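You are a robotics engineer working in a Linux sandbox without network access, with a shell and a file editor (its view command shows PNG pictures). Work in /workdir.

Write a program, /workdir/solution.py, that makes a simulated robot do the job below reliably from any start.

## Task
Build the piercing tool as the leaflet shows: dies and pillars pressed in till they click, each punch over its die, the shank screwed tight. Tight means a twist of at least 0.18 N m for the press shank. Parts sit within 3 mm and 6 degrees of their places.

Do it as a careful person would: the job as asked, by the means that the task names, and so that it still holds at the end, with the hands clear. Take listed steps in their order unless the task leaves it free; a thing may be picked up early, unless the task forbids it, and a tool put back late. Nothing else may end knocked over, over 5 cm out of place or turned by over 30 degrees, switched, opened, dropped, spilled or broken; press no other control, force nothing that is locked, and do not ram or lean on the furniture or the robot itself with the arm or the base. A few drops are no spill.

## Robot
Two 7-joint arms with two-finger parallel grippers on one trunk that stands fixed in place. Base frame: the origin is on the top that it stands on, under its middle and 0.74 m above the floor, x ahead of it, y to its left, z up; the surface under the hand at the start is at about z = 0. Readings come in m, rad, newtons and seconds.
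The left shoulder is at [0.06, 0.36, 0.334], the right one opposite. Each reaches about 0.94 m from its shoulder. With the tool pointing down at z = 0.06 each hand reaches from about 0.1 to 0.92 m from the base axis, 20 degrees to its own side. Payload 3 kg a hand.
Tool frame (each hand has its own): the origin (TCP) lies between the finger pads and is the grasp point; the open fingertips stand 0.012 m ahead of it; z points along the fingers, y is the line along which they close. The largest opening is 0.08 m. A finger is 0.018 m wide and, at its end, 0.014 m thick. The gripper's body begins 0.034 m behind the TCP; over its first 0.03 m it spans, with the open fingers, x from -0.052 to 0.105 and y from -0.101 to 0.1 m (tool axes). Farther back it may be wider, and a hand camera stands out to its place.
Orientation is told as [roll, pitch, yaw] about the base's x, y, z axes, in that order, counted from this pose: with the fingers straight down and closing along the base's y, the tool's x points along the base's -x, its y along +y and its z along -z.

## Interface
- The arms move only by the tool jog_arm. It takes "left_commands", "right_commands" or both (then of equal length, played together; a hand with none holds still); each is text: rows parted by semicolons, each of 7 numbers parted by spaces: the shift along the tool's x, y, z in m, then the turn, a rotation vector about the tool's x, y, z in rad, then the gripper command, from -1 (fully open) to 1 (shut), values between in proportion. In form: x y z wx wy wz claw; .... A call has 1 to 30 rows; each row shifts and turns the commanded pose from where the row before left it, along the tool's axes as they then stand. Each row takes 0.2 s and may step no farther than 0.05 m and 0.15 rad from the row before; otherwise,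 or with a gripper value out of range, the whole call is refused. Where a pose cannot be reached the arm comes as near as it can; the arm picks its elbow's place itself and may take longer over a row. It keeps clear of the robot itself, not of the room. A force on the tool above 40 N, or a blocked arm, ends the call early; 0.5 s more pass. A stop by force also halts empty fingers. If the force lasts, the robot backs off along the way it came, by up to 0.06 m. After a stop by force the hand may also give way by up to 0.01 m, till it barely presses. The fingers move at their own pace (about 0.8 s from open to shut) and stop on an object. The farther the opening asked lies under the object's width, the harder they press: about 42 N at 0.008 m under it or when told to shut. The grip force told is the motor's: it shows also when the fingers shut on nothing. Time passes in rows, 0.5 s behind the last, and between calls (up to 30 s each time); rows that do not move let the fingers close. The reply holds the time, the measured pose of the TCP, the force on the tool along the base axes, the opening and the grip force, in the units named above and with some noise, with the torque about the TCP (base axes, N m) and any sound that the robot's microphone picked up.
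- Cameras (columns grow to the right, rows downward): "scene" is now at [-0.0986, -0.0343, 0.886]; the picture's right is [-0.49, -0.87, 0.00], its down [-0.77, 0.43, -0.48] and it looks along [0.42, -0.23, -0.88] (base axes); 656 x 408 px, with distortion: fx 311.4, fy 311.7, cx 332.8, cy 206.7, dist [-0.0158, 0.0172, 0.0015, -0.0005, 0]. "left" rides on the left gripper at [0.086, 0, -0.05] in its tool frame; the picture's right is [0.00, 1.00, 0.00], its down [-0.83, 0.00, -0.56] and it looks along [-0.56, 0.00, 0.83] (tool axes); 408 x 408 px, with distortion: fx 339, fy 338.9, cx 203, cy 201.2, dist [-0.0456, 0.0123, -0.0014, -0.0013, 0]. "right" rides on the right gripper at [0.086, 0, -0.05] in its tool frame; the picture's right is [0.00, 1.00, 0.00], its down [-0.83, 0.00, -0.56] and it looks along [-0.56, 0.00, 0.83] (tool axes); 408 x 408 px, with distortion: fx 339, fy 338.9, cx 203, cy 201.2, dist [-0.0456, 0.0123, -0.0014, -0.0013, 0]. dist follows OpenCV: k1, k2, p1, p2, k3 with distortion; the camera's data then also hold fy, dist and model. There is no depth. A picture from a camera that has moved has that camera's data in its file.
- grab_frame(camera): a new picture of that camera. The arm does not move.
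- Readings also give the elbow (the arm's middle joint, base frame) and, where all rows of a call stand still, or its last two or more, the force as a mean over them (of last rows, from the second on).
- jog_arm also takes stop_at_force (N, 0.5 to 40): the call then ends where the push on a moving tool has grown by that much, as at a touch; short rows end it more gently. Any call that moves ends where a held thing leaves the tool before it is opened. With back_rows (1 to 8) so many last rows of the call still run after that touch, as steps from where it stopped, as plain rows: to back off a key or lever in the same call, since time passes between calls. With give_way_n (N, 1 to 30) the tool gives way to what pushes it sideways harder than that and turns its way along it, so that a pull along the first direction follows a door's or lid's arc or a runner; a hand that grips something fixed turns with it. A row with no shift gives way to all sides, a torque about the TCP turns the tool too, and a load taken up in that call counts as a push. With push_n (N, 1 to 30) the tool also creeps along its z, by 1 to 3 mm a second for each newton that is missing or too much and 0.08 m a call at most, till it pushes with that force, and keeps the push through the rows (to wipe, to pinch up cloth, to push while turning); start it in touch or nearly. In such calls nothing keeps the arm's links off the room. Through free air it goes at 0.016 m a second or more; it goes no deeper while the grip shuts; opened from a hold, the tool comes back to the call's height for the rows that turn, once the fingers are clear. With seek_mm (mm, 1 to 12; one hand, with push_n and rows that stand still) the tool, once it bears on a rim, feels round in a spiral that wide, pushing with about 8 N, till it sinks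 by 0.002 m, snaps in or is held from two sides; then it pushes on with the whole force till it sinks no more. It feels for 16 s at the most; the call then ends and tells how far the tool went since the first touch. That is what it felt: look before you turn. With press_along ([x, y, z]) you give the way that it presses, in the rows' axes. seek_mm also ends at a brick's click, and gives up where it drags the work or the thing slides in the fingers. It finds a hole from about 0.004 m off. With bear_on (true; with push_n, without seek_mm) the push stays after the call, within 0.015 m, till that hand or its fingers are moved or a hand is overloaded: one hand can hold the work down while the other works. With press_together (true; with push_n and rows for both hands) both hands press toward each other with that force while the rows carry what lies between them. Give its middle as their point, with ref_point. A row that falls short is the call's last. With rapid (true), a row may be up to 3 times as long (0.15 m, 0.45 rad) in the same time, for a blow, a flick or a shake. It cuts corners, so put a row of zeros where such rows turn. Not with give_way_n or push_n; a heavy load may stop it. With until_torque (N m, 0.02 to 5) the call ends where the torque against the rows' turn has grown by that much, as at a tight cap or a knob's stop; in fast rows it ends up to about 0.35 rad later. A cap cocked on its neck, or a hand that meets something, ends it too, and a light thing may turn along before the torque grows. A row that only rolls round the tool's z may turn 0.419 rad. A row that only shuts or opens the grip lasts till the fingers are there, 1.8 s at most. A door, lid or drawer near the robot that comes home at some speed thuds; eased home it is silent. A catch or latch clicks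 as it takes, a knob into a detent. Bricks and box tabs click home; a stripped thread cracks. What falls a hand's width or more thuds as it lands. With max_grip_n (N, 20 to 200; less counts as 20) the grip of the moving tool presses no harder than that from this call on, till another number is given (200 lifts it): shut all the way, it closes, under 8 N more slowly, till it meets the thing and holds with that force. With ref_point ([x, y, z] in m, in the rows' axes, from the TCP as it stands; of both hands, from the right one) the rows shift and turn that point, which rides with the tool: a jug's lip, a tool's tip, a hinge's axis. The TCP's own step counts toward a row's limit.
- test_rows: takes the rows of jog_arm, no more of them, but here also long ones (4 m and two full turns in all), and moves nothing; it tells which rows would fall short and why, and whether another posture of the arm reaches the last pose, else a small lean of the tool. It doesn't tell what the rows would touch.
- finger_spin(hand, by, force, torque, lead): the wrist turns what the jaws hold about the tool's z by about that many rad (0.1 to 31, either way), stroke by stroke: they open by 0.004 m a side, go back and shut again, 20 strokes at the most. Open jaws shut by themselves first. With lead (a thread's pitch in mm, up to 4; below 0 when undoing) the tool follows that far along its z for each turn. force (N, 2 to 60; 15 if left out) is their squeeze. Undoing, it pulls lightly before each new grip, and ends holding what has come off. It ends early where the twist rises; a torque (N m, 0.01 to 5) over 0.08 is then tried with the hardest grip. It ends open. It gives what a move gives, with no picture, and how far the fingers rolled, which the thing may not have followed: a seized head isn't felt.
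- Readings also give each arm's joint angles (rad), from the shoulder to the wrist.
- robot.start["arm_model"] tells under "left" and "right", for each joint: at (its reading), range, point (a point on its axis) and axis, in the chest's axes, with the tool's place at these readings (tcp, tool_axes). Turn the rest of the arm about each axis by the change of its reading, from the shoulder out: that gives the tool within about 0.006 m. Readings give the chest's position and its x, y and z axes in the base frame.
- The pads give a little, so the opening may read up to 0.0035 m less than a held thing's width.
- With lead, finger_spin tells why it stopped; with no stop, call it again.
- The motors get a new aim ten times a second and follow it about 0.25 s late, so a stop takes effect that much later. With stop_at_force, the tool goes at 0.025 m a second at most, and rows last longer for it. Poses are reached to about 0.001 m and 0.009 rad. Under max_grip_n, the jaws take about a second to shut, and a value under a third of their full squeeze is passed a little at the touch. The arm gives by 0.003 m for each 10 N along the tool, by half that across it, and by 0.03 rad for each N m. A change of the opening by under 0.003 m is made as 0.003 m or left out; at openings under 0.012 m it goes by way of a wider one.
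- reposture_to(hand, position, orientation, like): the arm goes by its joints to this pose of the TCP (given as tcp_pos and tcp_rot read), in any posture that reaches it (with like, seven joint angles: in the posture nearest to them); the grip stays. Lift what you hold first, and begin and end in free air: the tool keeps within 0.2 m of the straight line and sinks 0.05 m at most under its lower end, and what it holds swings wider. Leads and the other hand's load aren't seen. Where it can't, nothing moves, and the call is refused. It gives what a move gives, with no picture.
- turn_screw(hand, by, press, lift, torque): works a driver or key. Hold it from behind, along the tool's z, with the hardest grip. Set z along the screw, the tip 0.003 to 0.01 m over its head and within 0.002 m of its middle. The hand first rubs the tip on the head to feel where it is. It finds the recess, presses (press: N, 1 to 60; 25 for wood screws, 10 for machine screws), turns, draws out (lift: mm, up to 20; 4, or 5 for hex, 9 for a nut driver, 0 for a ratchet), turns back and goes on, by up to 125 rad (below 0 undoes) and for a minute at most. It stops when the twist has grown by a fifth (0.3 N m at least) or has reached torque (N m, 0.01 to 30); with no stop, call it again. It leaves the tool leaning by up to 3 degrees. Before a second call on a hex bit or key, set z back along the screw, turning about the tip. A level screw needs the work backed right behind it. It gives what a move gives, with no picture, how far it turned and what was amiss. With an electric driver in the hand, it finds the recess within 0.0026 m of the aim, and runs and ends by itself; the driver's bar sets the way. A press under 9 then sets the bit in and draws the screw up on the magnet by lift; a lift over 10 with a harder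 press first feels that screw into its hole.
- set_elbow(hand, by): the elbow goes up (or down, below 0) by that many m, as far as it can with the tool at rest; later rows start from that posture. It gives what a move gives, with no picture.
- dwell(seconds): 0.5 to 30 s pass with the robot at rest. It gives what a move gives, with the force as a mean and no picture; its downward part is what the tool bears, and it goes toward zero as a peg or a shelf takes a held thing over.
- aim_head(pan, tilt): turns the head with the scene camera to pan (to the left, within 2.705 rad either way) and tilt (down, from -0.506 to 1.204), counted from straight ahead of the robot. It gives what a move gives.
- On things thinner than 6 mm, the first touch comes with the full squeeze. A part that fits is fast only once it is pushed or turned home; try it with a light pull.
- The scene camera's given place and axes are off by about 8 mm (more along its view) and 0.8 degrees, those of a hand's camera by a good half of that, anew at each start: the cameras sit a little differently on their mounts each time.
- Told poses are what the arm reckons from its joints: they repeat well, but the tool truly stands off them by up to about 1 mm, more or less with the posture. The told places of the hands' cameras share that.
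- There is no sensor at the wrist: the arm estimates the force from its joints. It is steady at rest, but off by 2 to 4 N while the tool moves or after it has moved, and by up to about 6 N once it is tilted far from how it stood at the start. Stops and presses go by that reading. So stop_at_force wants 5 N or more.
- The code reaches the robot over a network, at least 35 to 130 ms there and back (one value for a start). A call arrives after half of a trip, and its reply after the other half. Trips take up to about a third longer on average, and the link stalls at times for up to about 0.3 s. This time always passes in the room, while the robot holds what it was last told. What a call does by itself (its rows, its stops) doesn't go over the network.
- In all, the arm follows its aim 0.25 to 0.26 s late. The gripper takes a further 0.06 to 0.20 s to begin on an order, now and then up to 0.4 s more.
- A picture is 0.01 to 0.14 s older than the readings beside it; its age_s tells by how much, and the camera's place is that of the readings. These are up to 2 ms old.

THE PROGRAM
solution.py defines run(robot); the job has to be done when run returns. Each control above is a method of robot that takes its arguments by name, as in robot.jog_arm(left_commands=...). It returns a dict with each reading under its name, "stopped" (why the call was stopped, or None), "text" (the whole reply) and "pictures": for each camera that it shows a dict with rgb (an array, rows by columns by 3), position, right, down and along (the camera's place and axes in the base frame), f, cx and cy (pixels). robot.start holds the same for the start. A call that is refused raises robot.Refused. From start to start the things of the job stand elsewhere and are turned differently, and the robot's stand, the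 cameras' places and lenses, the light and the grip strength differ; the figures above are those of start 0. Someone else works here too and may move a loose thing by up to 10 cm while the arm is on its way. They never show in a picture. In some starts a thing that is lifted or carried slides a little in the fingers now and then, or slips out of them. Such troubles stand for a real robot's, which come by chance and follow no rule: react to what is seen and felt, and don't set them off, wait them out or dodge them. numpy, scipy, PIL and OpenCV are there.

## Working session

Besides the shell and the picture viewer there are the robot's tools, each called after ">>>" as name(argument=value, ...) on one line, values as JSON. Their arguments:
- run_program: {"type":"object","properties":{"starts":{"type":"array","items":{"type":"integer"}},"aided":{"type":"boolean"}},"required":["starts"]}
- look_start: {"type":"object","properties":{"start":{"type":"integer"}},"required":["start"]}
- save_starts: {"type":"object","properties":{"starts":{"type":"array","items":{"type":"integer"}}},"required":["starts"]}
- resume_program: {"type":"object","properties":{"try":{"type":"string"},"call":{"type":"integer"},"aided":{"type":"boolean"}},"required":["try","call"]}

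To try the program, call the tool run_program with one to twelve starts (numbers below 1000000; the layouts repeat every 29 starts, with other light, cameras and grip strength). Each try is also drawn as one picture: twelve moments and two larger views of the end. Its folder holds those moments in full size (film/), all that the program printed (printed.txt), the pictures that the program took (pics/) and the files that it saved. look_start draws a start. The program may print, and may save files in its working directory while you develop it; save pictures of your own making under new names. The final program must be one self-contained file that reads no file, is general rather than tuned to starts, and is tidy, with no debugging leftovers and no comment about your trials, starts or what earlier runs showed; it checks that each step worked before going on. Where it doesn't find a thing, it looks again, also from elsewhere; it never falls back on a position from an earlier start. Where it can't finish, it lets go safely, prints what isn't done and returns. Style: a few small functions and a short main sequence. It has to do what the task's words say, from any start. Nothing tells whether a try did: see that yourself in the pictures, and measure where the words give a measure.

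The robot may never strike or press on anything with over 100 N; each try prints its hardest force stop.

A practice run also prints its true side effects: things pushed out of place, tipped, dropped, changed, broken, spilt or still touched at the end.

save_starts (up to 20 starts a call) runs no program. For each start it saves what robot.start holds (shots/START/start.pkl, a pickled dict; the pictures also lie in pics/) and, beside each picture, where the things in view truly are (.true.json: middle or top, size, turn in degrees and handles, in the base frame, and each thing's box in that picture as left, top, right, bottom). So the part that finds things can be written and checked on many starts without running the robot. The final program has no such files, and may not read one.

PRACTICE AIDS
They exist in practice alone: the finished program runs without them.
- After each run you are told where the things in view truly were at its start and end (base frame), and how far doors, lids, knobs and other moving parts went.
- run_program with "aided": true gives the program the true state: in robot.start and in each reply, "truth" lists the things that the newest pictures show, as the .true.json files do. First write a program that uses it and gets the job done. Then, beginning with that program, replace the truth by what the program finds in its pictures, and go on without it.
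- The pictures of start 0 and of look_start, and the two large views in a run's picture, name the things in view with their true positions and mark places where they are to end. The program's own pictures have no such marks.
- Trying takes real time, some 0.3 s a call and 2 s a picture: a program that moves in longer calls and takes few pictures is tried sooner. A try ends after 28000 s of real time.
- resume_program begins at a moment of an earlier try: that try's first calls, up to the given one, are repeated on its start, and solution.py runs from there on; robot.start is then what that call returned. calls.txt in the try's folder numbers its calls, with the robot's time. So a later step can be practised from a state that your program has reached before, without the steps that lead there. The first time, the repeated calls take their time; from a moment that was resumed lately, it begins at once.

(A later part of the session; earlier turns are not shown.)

```bash
cd /workdir; cat src/10_shapes.py src/20_vision.py; ls src
```

```text
"""Builds the piercing tool in the leaflet's order, finding every part with the hand cameras.

Lengths are in metres, but for the shape tables (mm). A pose is a 4 x 4 matrix in the base frame.
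"""
from contextlib import suppress
from copy import copy
from dataclasses import dataclass, field
from functools import cache, cached_property
from itertools import islice, pairwise, product

import cv2
import numpy as np
from scipy.sparse.csgraph import dijkstra
from scipy.spatial.distance import cdist
from scipy.spatial.transform import Rotation

MM = 0.001
UP = np.array([0.0, 0.0, 1.0])
DOWN = np.diag([-1.0, 1.0, -1.0])
TURNS = np.arange(24) * np.pi / 12
SIGHT_STEPS = np.r_[np.geomspace(0.5, 25, 18), 30:200:5] * MM


class Trouble(Exception):
    """A step did not work."""


class Loss(Trouble):
    """A thing was sought everywhere in vain."""


class Refusal(Trouble):
    """The robot would not make a move."""


# ---------------------------------------------------------------- poses

def rot_z(angle):
    c, s, o = np.cos(angle), np.sin(angle), np.zeros(np.shape(angle))
    return np.stack([c, -s, o, s, c, o, o, o, o + 1], -1).reshape(o.shape + (3, 3))


def rot_y(angle):
    c, s, o = np.cos(angle), np.sin(angle), np.zeros(np.shape(angle))
    return np.stack([c, o, s, o, o + 1, o, -s, o, c], -1).reshape(o.shape + (3, 3))


def pose_of(place=(0, 0, 0), axes=np.eye(3)):
    pose = np.eye(4)
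    pose[:3, :3], pose[:3, 3] = axes, place
    return pose


def nudge(six):
    """The pose of a shift and a rotation vector."""
    return pose_of(six[:3], Rotation.from_rotvec(six[3:]).as_matrix())


def raised(pose, height):
    return pose_of(UP * height) @ pose


def apply(pose, points):
    return np.asarray(points) @ pose[:3, :3].T + pose[:3, 3]


def unit(vectors):
    return vectors / (np.linalg.norm(vectors, axis=-1, keepdims=True) + 1e-12)


inv, norm = np.linalg.inv, np.linalg.norm


# ---------------------------------------------------------------- shapes

def block(length, width, foot, top, corner=5, x=0, bevel=1):
    return np.array([x, length / 2, width / 2, corner, bevel, foot, top]) * MM


def rod(diameter, foot, top, bevel=1, x=0):
    return block(diameter, diameter, foot, top, diameter / 2, x, bevel)


@dataclass
class Shape:
    """Upright blocks and rods. The first has the colour, and the holes (x, diameter), which go through or not."""
    colour: str
    solids: list
    holes: tuple = ()
    lead_in: float = 1
    through: bool = True
    berth: float = 0  # how far off the robot keeps by itself (m)
    smooth: tuple = (0, 0)  # the heights between which it shows no edge

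    @property
    def height(self):
        return max(solid[6] for solid in self.solids)

    @property
    def width(self):
        return 2 * self.solids[0][2]

    @property
    def round(self):
        return self.solids[0][1] == self.solids[0][3]


SHAPES = {
    "shoe": Shape("grey", [block(150, 84, 0, 20)], ((-52, 16.25), (-16, 24.3), (16, 18.3), (52, 16.25)), 1, False),
    "holder": Shape("green", [block(208, 56, 0, 24)], ((-78, 18), (-26, 18), (26, 16), (78, 10)), 0.7, False),
    "stripper": Shape("grey", [block(134, 40, 0, 10)], ((-52, 16.6), (-16, 14.6), (16, 8.6), (52, 16.6))),
    "punch plate": Shape("orange", [block(138, 50, 0, 16), rod(8, 15, 36)],
                         ((-52, 16.4), (-16, 14.2), (16, 8.2), (52, 16.4))),
    "large die": Shape("grey", [rod(24, 0, 19)], ((0, 14.4),), 0),
    "small die": Shape("grey", [rod(18, 0, 19)], ((0, 8.4),), 0),
    "pillar": Shape("grey", [rod(16, 0, 89.7), rod(11, 94, 94, 0)], smooth=(80, 93)),
    "collar": Shape("gold", [rod(26, 0, 12)], ((0, 16.7),)),
    "spring": Shape("blue", [rod(26, 0, 28, 0)], ((0, 16.7),)),
    "large punch": Shape("gold", [rod(20, 52, 62, 0.6), rod(14, 0, 52, 0)]),
    "small punch": Shape("gold", [rod(16, 52, 62, 0.6), rod(8, 0, 52, 0)]),
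    "shank": Shape("grey", [rod(50, 0, 6, 0.6), rod(25, 5, 23), rod(25, 25, 36, 2)]),
    "leaflet": Shape("grey", [block(420, 297, -4, 0)]),
    "far side": Shape("grey", [block(1200, 1200, 0, 270, x=750), block(80, 440, 0, 270, x=130), block(140, 420, 0, 2, x=20)]),
    "arm base": Shape("grey", [rod(140, 0, 140), block(130, 130, 0, 100, 30, -60), block(150, 190, 0, 30, 30, -80)],
                      berth=0.031),
    "flange": Shape("grey", [block(180, 192, 0, 18, 20, -65)]),
    "mast foot": Shape("grey", [rod(100, 0, 100), block(180, 50, 85, 125, 10, -12)]),
    "mast": Shape("grey", [block(650, 40, 0, 900, x=-300)], berth=0.025),  # and the room behind it, a dead end
}


@dataclass(eq=False)
class Thing:
    kind: str
    pose: np.ndarray

    @property
    def shape(self):
        return SHAPES[self.kind]

    @property
    def place(self):
        return self.pose[:3, 3]

    @property
    def middle(self):
        return apply(self.pose, UP * self.shape.height / 2)

    @property
    def top(self):
        return apply(self.pose, rims(self.kind)[:, :3])[:, 2].max()

    @property
    def bottom(self):
        return apply(self.pose, rims(self.kind)[:, :3])[:, 2].min()

    @property
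    def reversed(self):
        """The pose with the ends changed over."""
        return self.pose @ pose_of(UP * self.shape.height, DOWN)

    @property
    def lying(self):
        return abs(self.pose[2, 2]) < 0.9

    @property
    def headed(self):
        """Whether a turn about the vertical shows."""
        return self.lying or not self.shape.round

    @property
    def face(self):
        """Which solid shows the colour: the first, but a standing pillar's sides only mirror the top."""
        return int(self.kind == "pillar" and not self.lying)

    def distance(self, points, hollow=False):
        """Signed distance of points from the thing's surface, with its holes open if hollow."""
        x, y, z = np.moveaxis(apply(inv(self.pose), points), -1, 0)
        nearest = np.inf
        for centre, half_x, half_y, corner, bevel, foot, top in self.shape.solids:
            flat = corner_distance(abs(x - centre) - half_x + corner, abs(y) - half_y + corner) - corner
            for hole_x, diameter in self.shape.holes if hollow else ():
                flat = np.maximum(flat, diameter / 2 * MM - np.hypot(x - hole_x * MM, y))
            tall = np.maximum(foot - z, z - top)
            nearest = np.minimum(nearest, np.maximum(corner_distance(flat, tall), (flat + tall + bevel) / np.sqrt(2)))
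        return nearest


def corner_distance(a, b):
    return np.hypot(np.maximum(a, 0), np.maximum(b, 0)) + np.minimum(np.maximum(a, b), 0)


def rim(solid, z, inset=0):
    """Points round a solid at one height, and the rim's direction at each."""
    centre, (half_x, half_y, corner) = solid[0], solid[1:4] - inset
    if half_x == corner:
        turn = rot_z(np.arange(36) * np.pi / 18)
        return turn[:, :, 0] * corner + [centre, 0, z], turn[:, :, 1]
    xs, ys = np.linspace(-1, 1, 24) * (half_x - corner), np.linspace(-1, 1, 12) * (half_y - corner)
    points = [(x, s * half_y, z) for x in xs for s in (1, -1)] + [(s * half_x, y, z) for y in ys for s in (1, -1)]
    return np.array(points) + [centre, 0, 0], np.repeat(np.eye(3)[:2], [48, 24], axis=0)


@cache
def rims(kind):
    """Points and directions of a kind's edges; a bevel has two."""
    shape, found = SHAPES[kind], []
    walls = [(solid, 1, (1, -1)) for solid in shape.solids]
    walls += [(np.r_[rod(size, 0, 0, shape.lead_in, x)[:5], shape.solids[0][5:]], -1, (1, -1)[:1 + shape.through])
              for x, size in shape.holes]
    for solid, inward, ends in walls:
        bevel = solid[4]
        for end, drop in product(ends, {0, bevel}):
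            found.append(np.hstack(rim(solid, solid[5 + (end > 0)] - end * drop, inward * (bevel - drop))))
    found = np.unique(np.vstack(found), axis=0)
    return found[(found[:, 2] <= shape.smooth[0] * MM) | (found[:, 2] >= shape.smooth[1] * MM)]


def edges(thing, eye, others=()):
    """Points and directions (in the thing's frame) of the edges that can be seen from eye."""
    local_eye, found = apply(inv(thing.pose), eye), [rims(thing.kind)]
    for centre, radius, _, corner, _, foot, top in thing.shape.solids:
        x, y = local_eye[0] - centre, local_eye[1]
        if radius == corner and np.hypot(x, y) > 1.5 * radius:
            for side, z in product((1, -1), np.arange(foot + 2 * MM, top - MM, max(2 * MM, (top - foot) / 18))):
                across = np.arctan2(y, x) + side * np.arccos(radius / np.hypot(x, y))
                found.append([centre + radius * np.cos(across), radius * np.sin(across), z, *UP])
    found = np.vstack(found)
    world = apply(thing.pose, found[:, :3])
    sight = world[:, None] + unit(eye - world)[:, None] * SIGHT_STEPS[:, None]
    near = [each for each in others if each is not thing and each.distance(sight[::8, ::4]).min() < 0.025]
    seen = np.all([each.distance(sight, hollow=True).min(1) > -0.02 * MM for each in (thing, *near)], axis=0)
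    return found[seen, :3], found[seen, 3:]


# ---------------------------------------------------------------- pictures and edge fitting

class View:
    """A hand camera's picture, with the tool's pose at that moment."""

    def __init__(self, picture, arm):
        self.mount, self.tool, self.opening = arm.mount, arm.pose, arm.opening
        axes = camera_axes(picture)
        self.told = pose_of(arm.pose[:3, 3] - axes @ inv(arm.camera)[:3, 3], axes)
        self.lens = np.array([[picture["f"], 0, picture["cx"]],
                              [0, picture.get("fy", picture["f"]), picture["cy"]], [0, 0, 1]])
        self.dist = np.array(picture.get("dist", np.zeros(5)), float)
        self.image = cv2.GaussianBlur(np.asarray(picture["rgb"], np.float32), (0, 0), 0.7)

    @property
    def pose(self):
        return self.told @ nudge(self.mount)

    @property
    def eye(self):
        return self.pose[:3, 3]

    @cached_property
    def free(self):
        """1 where the fingers do not hide the picture."""
        mask = np.ones(self.image.shape[:2], np.float32)
        finger = np.array([(x, y + self.opening / 2, z) for x in (-0.01, 0.01)
                           for y, z in ((0.001, 0.013), (0.017, 0.013), (0.03, -0.03), (0.001, -0.03))])
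        for side in (1, -1):
            corners = self.project(apply(self.tool, finger * [1, side, 1])).round().astype(np.int32)
            cv2.fillConvexPoly(mask, cv2.convexHull(corners), 0)
        return mask

    def project(self, points):
        local = apply(inv(self.pose), points)
        straight = local[..., :2] / np.maximum(local[..., 2:], 0.01)
        x, y = np.moveaxis(straight.clip(-1.2, 1.2), -1, 0)
        (k1, k2, p1, p2, k3), r = self.dist, x * x + y * y
        gain = r * (k1 + r * (k2 + r * k3))
        bend = np.stack([x * gain + 2 * p1 * x * y + p2 * (r + 2 * x * x),
                         y * gain + 2 * p2 * x * y + p1 * (r + 2 * y * y)], -1)
        return (straight + bend) * np.diag(self.lens)[:2] + self.lens[:2, 2]

    def ground(self, pixels, z):
        """Where the pixels' rays meet the level z."""
        flat = cv2.undistortPoints(np.array(pixels, float).reshape(-1, 1, 2), self.lens, self.dist)[:, 0]
        rays = np.c_[flat, np.ones(len(flat))] @ self.pose[:3, :3].T
        return self.eye + rays * (z - self.eye[2]) / np.minimum(rays[:, 2:], -0.01)

    def at(self, mask, points):
        """A mask's values at the points; 0 outside the picture and behind the fingers."""
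        return sample(mask * self.free, self.project(points), cv2.BORDER_CONSTANT)

    @cached_property
    def colours(self):
        """A mask for each colour, judged against the wood's tint so that the light does not matter."""
        red, light, blue = np.moveaxis(np.log(cv2.GaussianBlur(self.image, (0, 0), 0.7) + 4), -1, 0)
        red, blue = red - light, blue - light
        woody = (abs(red - 0.22) < 0.22) & (abs(blue + 0.38) < 0.24)
        red, light, blue = (each - np.median(each[woody] if woody.any() else each) for each in (red, light, blue))
        grey = (abs(blue - 0.34) < 0.21) & (red > -0.4)
        return {"gold": (blue < -0.25) & (red < 0.3), "orange": red > 0.35, "green": (red < -0.35) & (blue < 0.2),
                "blue": blue > 0.55, "grey": grey, "white": grey & (light > 0), "wood": np.hypot(red, blue) < 0.12}


def camera_axes(picture):
    return Rotation.from_matrix(np.c_[picture["right"], picture["down"], picture["along"]]).as_matrix()


def sample(image, pixels, border=cv2.BORDER_REPLICATE):
    grid = pixels.astype(np.float32).reshape(len(pixels), -1, 2)
    values = cv2.remap(image, grid, None, cv2.INTER_LINEAR, borderMode=border)
    return values.reshape(pixels.shape[:-1] + image.shape[2:])


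def plain(colours):
    """The contrast from which an edge between such colours is plain: less in the shade."""
    return 4 + 0.2 * colours.mean(-1)


def shown_edges(view, thing, others):
    """The edge points (in the thing's frame) that the view shows, and their normals in the picture."""
    if abs(view.project(thing.middle) - view.lens[:2, 2]).max() < 2 * view.lens[0, 2]:
        points, directions = edges(thing, view.eye, others)
        if len(points):
            shown = view.at(1, apply(thing.pose, points)) > 0.99
            ends = view.project(apply(thing.pose, [points[shown], (points + 0.1 * MM * directions)[shown]]))
            return points[shown], unit(ends[1] - ends[0])[:, ::-1] * [1, -1]
    return np.zeros((0, 3)), np.zeros((0, 2))


def in_view(view, things, others):
    return sum(len(shown_edges(view, thing, others)[0]) for thing in things) > 50


def match_edges(view, thing, reach, others):
    """Seeks each edge of the thing up to reach pixels to its sides.

    Returns the edge points, the pixels found, the edges' normals and their contrast; None if few show.
    """
    points, normals = shown_edges(view, thing, others)
    if len(points) < 8:
        return None
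    pixels, along = view.project(apply(thing.pose, points)), normals[:, ::-1] * [1, -1]
    steps = np.arange(-reach - 1, reach + 1.01, 0.25)
    line = pixels[:, None] + steps[:, None] * normals[:, None]
    profile = np.mean([sample(view.image, line + k * along[:, None]) for k in (-1, 0, 1)], axis=0)
    slope, steps = norm(profile[:, 6:] - profile[:, :-6], axis=-1), steps[4:-4]
    before, here, after = slope[:, :-2], slope[:, 1:-1], slope[:, 2:]
    peaks = here * ((here >= before) & (here > after))
    best = np.arange(len(points)), np.argmax(peaks * np.exp(-(steps / reach) ** 2), axis=1)
    fraction = (after[best] - before[best]) / np.maximum(2 * (2 * here[best] - before[best] - after[best]), 1e-3)
    offsets = steps[best[1]] + 0.25 * np.clip(fraction, -1, 1)
    return points, pixels + offsets[:, None] * normals, normals, np.minimum(peaks[best] / plain(profile.mean(1)), 1) ** 2


def misfit(view, points, match):
    """How many pixels the points lie beside the edges found for them."""
    return ((view.project(points) - match[1]) * match[2]).sum(-1)


def support(views, things, others=()):
    """The share of the things' edges, by their length in the pictures, that the views bear out."""
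    borne = shown = 0
    for view, thing in product(views, things):
        if match := match_edges(view, thing, 3, others):
            points = apply(thing.pose, match[0])
            pixels, errors = view.project(points), misfit(view, points, match)
            weights = 1 / np.maximum(1 - cdist(pixels, pixels) / 2.5, 0).sum(1)
            borne, shown = borne + (weights * match[3]) @ np.exp(-(errors / 1.4) ** 2), shown + weights.sum()
    return borne / max(shown, 15)


class Body:
    """Things that move as one. play is how far they may well be off, along and about the frame's axes."""

    def __init__(self, things, play=None, frame=None):
        self.things, self.frame = things, pose_of(things[0].middle) if frame is None else frame
        self.play = np.array([0.006, 0.006, 0, 0, 0, 0.15 * things[0].headed] if play is None else play)
        self.within, self.shift = [inv(self.frame) @ thing.pose for thing in things], np.zeros(6)

    def move(self, shift):
        self.shift[:] = shift
        for thing, within in zip(self.things, self.within):
            thing.pose = self.frame @ nudge(shift) @ within


def evolve(tries, score, jitters):
    """The best of many tries, bred on over a few ever finer rounds."""
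    dice = np.random.default_rng(0)
    for number, jitter in enumerate([*jitters, 0]):
        best = tries[np.argsort(-score(tries, number))[:40]]
        tries = np.vstack([best, np.repeat(best, 15, axis=0) + dice.normal(0, 1, (600, best.shape[1])) * jitter])
    return tries[0]


def seek(view, body, others=()):
    """Moves the body, within its play, to where the view shows most of its edges."""
    def score(tries, number):
        moved = points @ Rotation.from_rotvec(-tries[:, 3:]).as_matrix() + tries[:, None, :3]
        pixels, across = view.project(apply(body.frame, moved)), normals * (4, 3, 2, 1)[number]
        one, other = sample(view.image, pixels + across), sample(view.image, pixels - across)
        return np.tanh(norm(one - other, axis=-1) / plain((one + other) / 2) / 1.2).mean(1) - 0.004 * ((tries / (body.play + 1e-9)) ** 2).sum(1)

    shown = [shown_edges(view, thing, others) for thing in body.things]
    points = np.vstack([apply(within, each[0]) for within, each in zip(body.within, shown)])
    normals = np.vstack([each[1] for each in shown])
    if len(points) >= 8:
        tries = np.random.default_rng(0).normal(0, 1, (2000, 6)) * np.linspace(0, 1.6, 2000)[:, None] * body.play
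        body.move(evolve(tries, score, np.outer([0.2, 0.1, 0.04], body.play)))


def leverage(frame, points, slopes):
    """How shifts along and turns about a frame's axes change the misfits."""
    return np.c_[slopes @ frame[:3, :3], np.cross(points - frame[:3, 3], slopes) @ frame[:3, :3]]


def improve(matches, bodies, mounts, scale):
    """One robust least-squares step on the bodies and the cameras' mounts. Misfits over scale pixels count little."""
    play = np.array([body.play for body in bodies] + [[0.005] * 3 + [0.008] * 3] * len(mounts))
    values = np.array([body.shift for body in bodies] + list(mounts))
    stiffness, pull = np.eye(play.size), (values / (play + 1e-9)).ravel()
    for i, view, thing, match in matches:
        points = apply(thing.pose, match[0])
        errors = misfit(view, points + 1e-5 * np.eye(4)[:, None, :3], match)
        slopes, levers = (errors[:3] - errors[3]).T / 1e-5, np.zeros((len(points), *play.shape))
        levers[:, i] = leverage(bodies[i].frame, points, slopes)
        for j in (j for j, mount in enumerate(mounts) if mount is view.mount):
            levers[:, len(bodies) + j] = -leverage(view.pose, points, slopes)
        levers = (levers * play).reshape(len(points), -1)
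        weighed = levers.T * match[3] / (1 + (errors[3] / scale) ** 2)
        stiffness, pull = stiffness + weighed @ levers, pull + weighed @ errors[3]
    values -= np.linalg.solve(stiffness, pull).reshape(play.shape) * play
    for body, shift in zip(bodies, values):
        body.move(shift)
    for mount, shift in zip(mounts, values[len(bodies):]):
        mount[:] = shift


def align(views, bodies, others=(), reaches=(5, 3, 2), mounts=()):
    """Moves the bodies, and mends the cameras' mounts, till the edges lie on those in the views."""
    for reach in reaches:
        matches = [(i, view, thing, match) for i, body in enumerate(bodies) for thing in body.things for view in views
                   if (match := match_edges(view, thing, reach, others))]
        for _ in range(3):
            improve(matches, bodies, mounts, reach / 3)


def spot(view, body, others=()):
    """Finds a body near where it is thought to be, and tells how well it shows there."""
    seek(view, body, others)
    align([view], [body], others, (3, 2))
    return support([view], body.things, others)


def calibrate(views, things, others):
    """Finds how the cameras truly sit on the hands, from things that several views show."""
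    mounts, matches = list({id(view.mount): view.mount for view in views}.values()), []
    for view, (i, thing) in product(views, enumerate(things)):
        twin, rest = Thing(thing.kind, thing.pose), [each for each in others if each is not thing]
        if spot(view, Body([twin], [0.01, 0.01, 0.004, 0, 0, 0.03]), rest) > 0.4:
            matches.append((i, view, thing, match_edges(view, twin, 2, rest)))
    bodies = [Body([thing]) for thing in things]
    for scale in (30, 15, 8, 4, 2):
        improve(matches, bodies, mounts, scale)
    align(views, bodies, others, (4, 2), mounts)


10_shapes.py
20_vision.py
25_finding.py
30_arm.py
40_rig.py
50_planning.py
60_looking.py
70_handling.py
80_job.py
```

```bash
cd /workdir; cat src/25_finding.py src/30_arm.py
```

```text
# ---------------------------------------------------------------- finding things

SEEN = 0.33  # the support at which a thing counts as being there
SHELVES = ("holder", "shoe", "stripper")  # what a part may come to lie on
TOPPLED = {  # how far from its foot a part that has fallen over is gripped (mm), and the tilts at which it may rest
    "large die": (23, 1.571), "small die": (23, 1.571, 0.75), "pillar": (60, 1.571), "spring": (25, 1.571),
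    "large punch": (60, 1.513), "small punch": (60, 1.494)}


def find_leaflet(views):
    """The sheet that leans back from the robot, and the ground behind it, where other people's things lie."""
    def score(tries, _):
        points = sheet @ rot_z(-tries[:, 2]) + tries[:, None] * [1, 1, 0]
        return sum(view.at(view.colours["white"] - 3.0 * view.colours["wood"], points).sum(1) for view in views)

    lean = nudge([0, 0, 0.133, 1.06, 0, 0])
    sheet = apply(lean, np.mgrid[-0.2:0.201:0.05, -0.14:0.141:0.056, :1].reshape(3, -1).T)
    tries = np.random.default_rng(0).uniform([0.2, -0.5, -2.8], [0.9, 0.5, -0.35], (5000, 3))
    x, y, heading = evolve(tries, score, np.outer([0.03, 0.02, 0.01, 0.005, 0.002], [1, 1, 4]))
    foot = pose_of((x, y, 0), rot_z(heading))
    return [Thing("leaflet", foot @ lean), Thing("far side", foot @ pose_of(axes=rot_z(np.pi / 2)))]


def claim(view, thing):
    """The mask of a known thing, but for those patches on the shoe's face that are too dark or light to be it."""
    mask = np.max([cover(view, outline(view, thing, solid), 7) for solid in range(len(thing.shape.solids))], axis=0)
    if thing.kind == "shoe" and (mask * view.free).any():
        rows, columns = np.nonzero(mask * view.free)
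        face = thing.distance(view.ground(np.c_[columns, rows], thing.top) - UP * 0.005, hollow=True) < -0.003
        light = np.log(view.image[rows, columns].sum(-1) + 12)
        mask[rows, columns] = ~face | (abs(light - np.median(light)) < 0.25)
    return mask


def blobs(view, colour, known):
    """The convex outlines of a colour's patches, away from the known things."""
    taken = [claim(view, thing) for thing in known if thing.shape.colour == colour]
    mask = (view.colours[colour] * view.free * (sum(taken) == 0)).astype(np.uint8)
    mask = cv2.morphologyEx(mask, cv2.MORPH_CLOSE, np.ones((3, 3)))
    outlines = cv2.findContours(mask, cv2.RETR_EXTERNAL, cv2.CHAIN_APPROX_SIMPLE)[0]
    return [cv2.convexHull(each).astype(np.float32) for each in outlines if cv2.contourArea(each) > 20]


@cache
@cache
def hull_points(kind, solid):
    solid = SHAPES[kind].solids[solid]
    return np.vstack([rim(solid, z)[0] for z in np.linspace(*solid[5:], 2 + int((solid[6] - solid[5]) / 0.05))])


def outline(view, thing, solid=None):
    """The convex outline of one of the thing's solids, or of its coloured one, as far as it is ahead of the camera."""
    points = apply(thing.pose, hull_points(thing.kind, thing.face if solid is None else solid))
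    pixels = view.project(points[apply(inv(view.pose), points)[:, 2] > 0.01])
    return cv2.convexHull(pixels.astype(np.float32)) if len(pixels) else np.full((1, 1, 2), -99, np.float32)


def cover(view, outline, spread=1):
    """The mask of what lies within an outline, drawn with a pen so many pixels wide."""
    mask = cv2.fillConvexPoly(np.zeros(view.image.shape[:2], np.uint8), outline.round().astype(np.int32), 1)
    return cv2.dilate(mask, np.ones((spread, spread)))


def overlap(a, b):
    shared = cv2.intersectConvexConvex(a, b)[0]
    return shared / (cv2.contourArea(a) + cv2.contourArea(b) - shared)


def resting(kind, tilt):
    """The pose of a thing that rests on the top at a tilt, with its coloured solid over the origin."""
    axes, centre = rot_y(tilt), SHAPES[kind].solids[0][5:].mean()
    return pose_of((-axes[0, 2] * centre, 0, -(rims(kind)[:, :3] @ axes[2]).min()), axes)


def guesses(view, kind, rest, known=()):
    """Ways for a thing to rest like this, somewhere, so that it explains a patch of its colour."""
    shape, found = SHAPES[kind], []
    height = apply(rest, UP * shape.solids[Thing(kind, rest).face][5:].mean())[2]
    for blob in blobs(view, shape.colour, known):
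        centre, sides, angle = cv2.minAreaRect(view.ground(blob, height)[:, :2].astype(np.float32))
        turns = TURNS if Thing(kind, rest).lying else [0]
        heading = np.radians(angle + 90 * (sides[1] > sides[0]))
        things = [Thing(kind, pose_of((*centre, 0), rot_z(heading + turn)) @ rest) for turn in turns]
        things = [thing for thing in things if overlap(outline(view, thing), blob) > 0.45]
        found += things if len(things) < 4 else sorted(things, key=lambda thing: -support([view], [thing]))[:4]
    return found


def tumbled(thing):
    """The thing as it is and, as a short one looks much alike whichever way it lies, in the other ways."""
    rests = [np.eye(4)] + [pose_of(axes=rot_z(turn)) @ resting(thing.kind, tilt)
                           for tilt in TOPPLED[thing.kind][1:] for turn in TURNS[::3]]
    return [copy(thing)] + [Thing(thing.kind, pose_of([*thing.middle[:2], thing.bottom]) @ rest)
                            for rest in rests if thing.shape.height < 0.03]


def likeness(views, thing, others):
    """How well the thing's edges show in the views and its colour just fills its outline, from 0 to 1."""
    hits = shown = 0
    for view in views:
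        patch, colour = outline(view, thing), view.colours[thing.shape.colour] * view.free
        hits += (cover(view, patch) * colour).sum()
        shown += np.maximum(cover(view, patch) * view.free, cover(view, patch, 7) * colour).sum()
    return support(views, [thing], others) * min(hits / (shown + 1) / 0.6, 1)


def turn_about(views, thing, others, margin=0):
    """Turns a plate end for end if its holes show better so; tells whether it did."""
    twin, others = Thing(thing.kind, thing.pose @ pose_of(axes=rot_z(np.pi))), [each for each in others if each is not thing]
    if better := not thing.shape.round and support(views, [twin], others) > support(views, [thing], others) + margin:
        thing.pose = twin.pose
    return better


def level_under(thing, known):
    """The height of what lies under a thing's middle: a plate, or else the top."""
    return max([0] + [each.top for each in known if each.kind in SHELVES
                      and each.distance([*thing.middle[:2], each.middle[2]]) < 0])


def find(views, kinds, known, fallen=False):
    """All things of these kinds that the views show besides the known ones, the surest first."""
    found, rests = [], [(kind, np.eye(4)) for kind in kinds if fallen or kind != "pillar"]
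    rests += [(kind, resting(kind, tilt)) for kind in kinds if fallen for tilt in TOPPLED.get(kind, ())[1:]]
    levels = [0] + [each.top for each in known if fallen and each.kind in SHELVES]
    for view, (kind, rest), level in product(views, rests, levels):
        for thing in guesses(view, kind, raised(rest, level), known):
            if apart(view, thing, known) and level_under(thing, known) == level:
                align([view], [Body([thing])], known, (8, 4, 2))
                if likeness([view], thing, known) > max([0.3] + [each[0] + 0.12 for each in found if alike(thing, each[1])]):
                    align(views, [Body([thing])], known, (6, 3))
                    turn_about(views, thing, known)
                    found.append((likeness(views, thing, known), thing, view))
    chosen = []
    for score, thing, view in sorted(found, key=lambda each: -each[0]):
        if score > SEEN and apart(view, thing, chosen):
            chosen.append(thing)
    return chosen


def unrest(view, pose):
    """How much a lying pillar's sheen changes along it just inside its foot: little, unless that is the tapered end."""
    x, y, _ = apply(inv(pose), view.eye)
    arc = rot_z(np.arctan2(y, x) + np.linspace(-0.8, 0.8, 24))[..., 0] * SHAPES["pillar"].width / 2
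    strip = sample(view.image, view.project(apply(pose, arc + np.arange(2.5, 10, 0.33)[:, None, None] * UP * MM)))
    return np.median(norm(strip[4:] - strip[:-4], axis=-1).mean(1))


def apart(view, thing, others):
    """Whether the thing stands in plain sight, and its patch in the view is none of the others'."""
    patch, sight = outline(view, thing), np.linspace(thing.middle, view.eye, 100)
    return all(each.distance(sight).min() > 0.003 and
               (each.shape.colour != thing.shape.colour or overlap(outline(view, each), patch) < 0.3) for each in others)


def alike(a, b):
    axis = 2 if a.shape.round else 0
    return a.kind == b.kind and norm(a.place - b.place) < 0.006 and a.pose[:3, axis] @ b.pose[:3, axis] > 0.9


# ---------------------------------------------------------------- arms

UPPER_ARM, FOREARM, WRIST = np.array([[0.0825, 0, 0.316], [-0.0825, 0, 0.384], [-0.088, 0, 0.207]])
MAST = Thing("mast", pose_of((-0.007, 0, 0.11), rot_y(-0.2)))
TUCKED = np.array([-0.5, 0, 2.2, 0, 1.3])  # joints 2 to 6 with the hand drawn in and up
LINK_BALLS = [np.array(balls) * MM for balls in (  # x, y, z, radius; from the shoulder out
    [(0, -75, 0, 60), (0, -30, 0, 60), (0, -30, -60, 58), (0, 0, -120, 58), (0, 0, -170, 58)],
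    [(0, 30, 0, 60), (0, 75, 0, 60), (0, 30, 60, 58), (0, 0, 120, 58), (0, 0, 170, 58)],
    [(0, 0, 216, 58), (20, 10, 260, 55), (80, 60, 316, 55), (80, 20, 316, 55)],
    [(0, -20, 0, 55), (0, -60, 0, 55), (-80, 0, 60, 55), (-80, 0, 100, 58)],
    [(0, 0, -220, 58), (0, 45, -170, 50), (0, 80, -100, 35), (0, 75, 0, 55), (0, 40, 0, 55)],
    [(0, 0, 0, 50), (-88, 0, -35, 50), (-88, 0, 10, 50)],
    [(0, 0, -135, 46), (0, 65, -122, 24), (0, -65, -122, 24), (88, 0, -62, 19), (60, 0, -78, 12)]
    + [(0, y, -54, 20) for y in range(-82, 83, 20)] + [(0, y, -82, 29) for y in range(-75, 76, 30)]
    + [(-39, y, z, 15) for y in (-6, 6) for z in (-58, -73)])]


def finger_balls(opening):
    profile = [(3, 7, 5, 7), (-3, 7, 5, 7), (3, 7, -4, 7), (-3, 7, -4, 7), (0, 13, -16, 11), (0, 18, -29, 11)]
    return np.array([(x, s * (y + opening / 2 / MM), z, r) for x, y, z, r in profile for s in (1, -1)]) * MM


def placed(balls, place, axes):
    """Balls given in some frames, told in the base frame."""
    centres = balls[:, :3] @ np.swapaxes(axes, -1, -2) + place[..., None, :]
    return np.concatenate([centres, np.broadcast_to(balls[:, 3:], centres.shape[:-1] + (1,))], -1)


def gap_to_things(balls, things):
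    gaps = [(thing.distance(balls[..., :3]) - balls[..., 3]).min(-1) - thing.shape.berth for thing in things]
    return np.min(gaps + [np.ones(balls.shape[:-2])], axis=0)


def lowest(balls):
    return (balls[..., 2] - balls[..., 3]).min(-1)


def gap_between(a, b):
    offset = a[..., :, None, :3] - b[..., None, :, :3]
    return (np.sqrt(np.einsum("...i,...i", offset, offset)) - a[..., :, None, 3] - b[..., None, :, 3]).min((-1, -2))


class Arm:
    """One arm's geometry and its readings."""

    def __init__(self, name, start):
        model = start["arm_model"][name]
        self.name, self.claw, self.mount, self.tuned = name, -1.0, np.zeros(6), False
        self.shoulder = np.add(start["chest position"], model["point"][0])
        self.limits = np.array(model["range"])
        self.signs = np.where(np.arange(7) % 2, 1, np.sign(model["axis"][0][2]))
        self.read(start)
        picture = start["pictures"][name]
        self.camera = inv(self.pose) @ pose_of(picture["position"], camera_axes(picture))
        self.aim = self.pose  # the commanded pose, which the rows of a move start from
        self.load = None  # the thing in the fingers, with its pose in the tool's frame

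    def read(self, reply):
        axes = Rotation.from_euler("xyz", reply[f"{self.name}_tcp_rot"]).as_matrix() @ DOWN
        self.pose = pose_of(reply[f"{self.name}_tcp_pos"], axes)
        self.joints = np.array(reply[f"{self.name}_joint angles"])
        self.force = np.array(reply[f"{self.name}_force"])
        self.opening = reply[f"{self.name}_gripper_width"]

    def links(self, joints):
        """Place and axes of each link; the last is the tool's frame."""
        angles, axes = np.asarray(joints) * self.signs, [np.eye(3)]
        for i in range(7):
            axes.append(axes[-1] @ (rot_y if i % 2 else rot_z)(angles[..., i]))
        elbow = self.shoulder + axes[3] @ UPPER_ARM
        wrist = elbow + axes[4] @ FOREARM
        return list(zip([self.shoulder] * 3 + [elbow, wrist, wrist, wrist + axes[6] @ WRIST], axes[1:]))

    def balls(self, joints):
        return [placed(balls, *link) for balls, link in zip(LINK_BALLS, self.links(joints))]

    def tip_balls(self):
        """The fingers and what they hold, in the tool's frame."""
        points = apply(self.load.pose, rims(self.load.kind)[::11, :3]) if self.load else np.zeros((0, 3))
        return np.vstack([finger_balls(self.opening), np.c_[points, np.zeros(len(points))]])

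    def postures(self, pose):
        """Joint angles for a tool pose, four for each step of the last joint; NaN where there are none."""
        q7 = np.arange(*self.limits[6], 0.06) * self.signs[6]
        axes6 = pose[:3, :3] @ rot_z(-q7)
        reach = pose[:3, 3] - axes6 @ WRIST - self.shoulder
        straight = np.arctan2(*UPPER_ARM[::2]) - np.arctan2(*FOREARM[::2])
        cosine = ((reach ** 2).sum(1) - norm(UPPER_ARM) ** 2 - norm(FOREARM) ** 2) / 2 / norm(UPPER_ARM) / norm(FOREARM)
        found = []
        with np.errstate(invalid="ignore"):
            q4 = straight + np.arccos(cosine)
            in4, in6 = rot_y(-q4) @ UPPER_ARM + FOREARM, np.einsum("nji,nj->ni", axes6, reach)
            swing = np.arccos(in4[:, 2] / np.hypot(in6[:, 0], in6[:, 2]))
        for flip in (1, -1):
            q6 = (flip * swing - np.arctan2(in6[:, 0], in6[:, 2]) + 2) % (2 * np.pi) - 2
            in5 = np.einsum("nij,nj->ni", rot_y(q6), in6) * in4[:, :1]
            q5 = np.arctan2(-in5[:, 1], in5[:, 0])
            axes3 = axes6 @ rot_y(-q6) @ rot_z(-q5) @ rot_y(-q4)
            for s in (1, -1):
                found.append(np.c_[np.arctan2(s * axes3[:, 1, 2], s * axes3[:, 0, 2]),
                                   s * np.arccos(np.clip(axes3[:, 2, 2], -1, 1)),
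                                   np.arctan2(s * axes3[:, 2, 1], -s * axes3[:, 2, 0]), q4, q5, q6, q7])
        return np.vstack(found) * self.signs

    def slack(self, joints):
        """How far the nearest joint is from its end, or the elbow from straight."""
        ends = np.minimum(joints - self.limits[:, 0], self.limits[:, 1] - joints).min(-1)
        return np.minimum(ends, joints[..., 3] - 0.55)

    def room(self, joints, things, other_balls):
        """The least distance of the arm from the things, the other arm, itself and the top."""
        balls = self.balls(joints)
        outer = np.concatenate(balls[2:], -2)
        apart = cdist(outer[..., :3].reshape(-1, 3), other_balls[:, :3]) - other_balls[:, 3]
        apart = (apart.min(1).reshape(outer.shape[:-1]) - outer[..., 3]).min(-1)
        itself = gap_between(np.concatenate([balls[4][..., 3:, :], *balls[5:]], -2), np.concatenate(balls[:2], -2))
        low = lowest(np.concatenate(balls[2:6], -2))
        wrist = MAST.distance(balls[5][..., 0, :3]) - 0.12  # the robot lets it no nearer
        return np.min([gap_to_things(outer, things), apart - 0.022, itself - 0.014, low, wrist], axis=0)

    def parked(self, away_from):
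        """A raised posture that turns the arm's back on a place."""
        x, y = (self.shoulder - away_from)[:2]
        side = np.sign(self.shoulder[1])
        heading = side * np.clip(np.arctan2(side * y, x) % (2 * np.pi), 1.0, 2.7) if y * side > -abs(x) else side * 1.6
        return np.array([heading, -0.1, 0, 1.7, 0, np.pi - 1.6, 0]) * self.signs


def find_path(start, goal, room, limits, dice):
    """Joint waypoints between which room() is ample, but for near the ends; None if there is no way."""
    def spare(joints):
        return room(joints) - np.minimum(0.035, (at_ends + 0.04 * cdist(joints, nodes[:2])).min(1))

    def free(a, b):
        return spare(np.linspace(a, b, int(abs(a - b).max() / 0.03) + 2)).min() >= 0

    def scatter(joints, spread):
        return np.clip(joints + dice.normal(0, spread, (200, 7)), limits[:, 0] + 0.03, limits[:, 1] - 0.03)

    nodes, legs = np.array([start, goal]), {}
    ends, at_ends = nodes, room(nodes) - 0.006
    for spread in (0, 0.04, 0.08, 0.15, 0.3, 0.3, 0.5, 0.5, 0.8, 0.8, 1.2):
        extra = start + dice.uniform(-0.2, 1.2, (200, 1)).clip(0, 1) * (goal - start)
        extra[:, 1:6] += dice.uniform(0, min(2 * spread, 1), (200, 1)) * (TUCKED - extra[:, 1:6])
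        if spread:
            ends = [near[room(near).argmax()] for near in (scatter(end, 0.05) for end in ends)]  # ways out of nooks
            extra = scatter(extra, spread)
            nodes = np.vstack([nodes, ends, extra[spare(extra) > 0.003][:40]])
        cramp = np.maximum(1 - room(nodes) / 0.035, 0)
        cost = cdist(nodes, nodes) ** (1.3 + 3 * spread) * (1 + 3 * (cramp + cramp[:, None])) + 0.5
        for _ in range(80):
            for a, b in (leg for leg in legs if not legs[leg]):
                cost[a, b] = cost[b, a] = np.inf
            before, route = dijkstra(cost, indices=1, return_predecessors=True)[1], [0]
            while before[route[-1]] >= 0:
                route.append(before[route[-1]])
            if route[-1] != 1:
                break
            legs.update({(a, b): free(nodes[a], nodes[b]) for a, b in zip(route, route[1:]) if (a, b) not in legs})
            if all(legs[leg] for leg in zip(route, route[1:])):
                return tighten(nodes[route], free)
    return None


def tighten(path, free):
    """Draws the inner waypoints towards the straight way, as far as the legs stay free."""
    for share, i, joints in product((0.5, 0.4, 0.3), range(1, len(path) - 1), (np.ones(7), *np.eye(7))):
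        line = np.linspace(path[i - 1], path[i + 1], 12)
        trial = path[i] + share * joints * (line[norm(line - path[i], axis=1).argmin()] - path[i])
        if abs(trial - path[i]).max() > 0.03 and free(path[i - 1], trial) and free(trial, path[i + 1]):
            path[i] = trial
    return path
```

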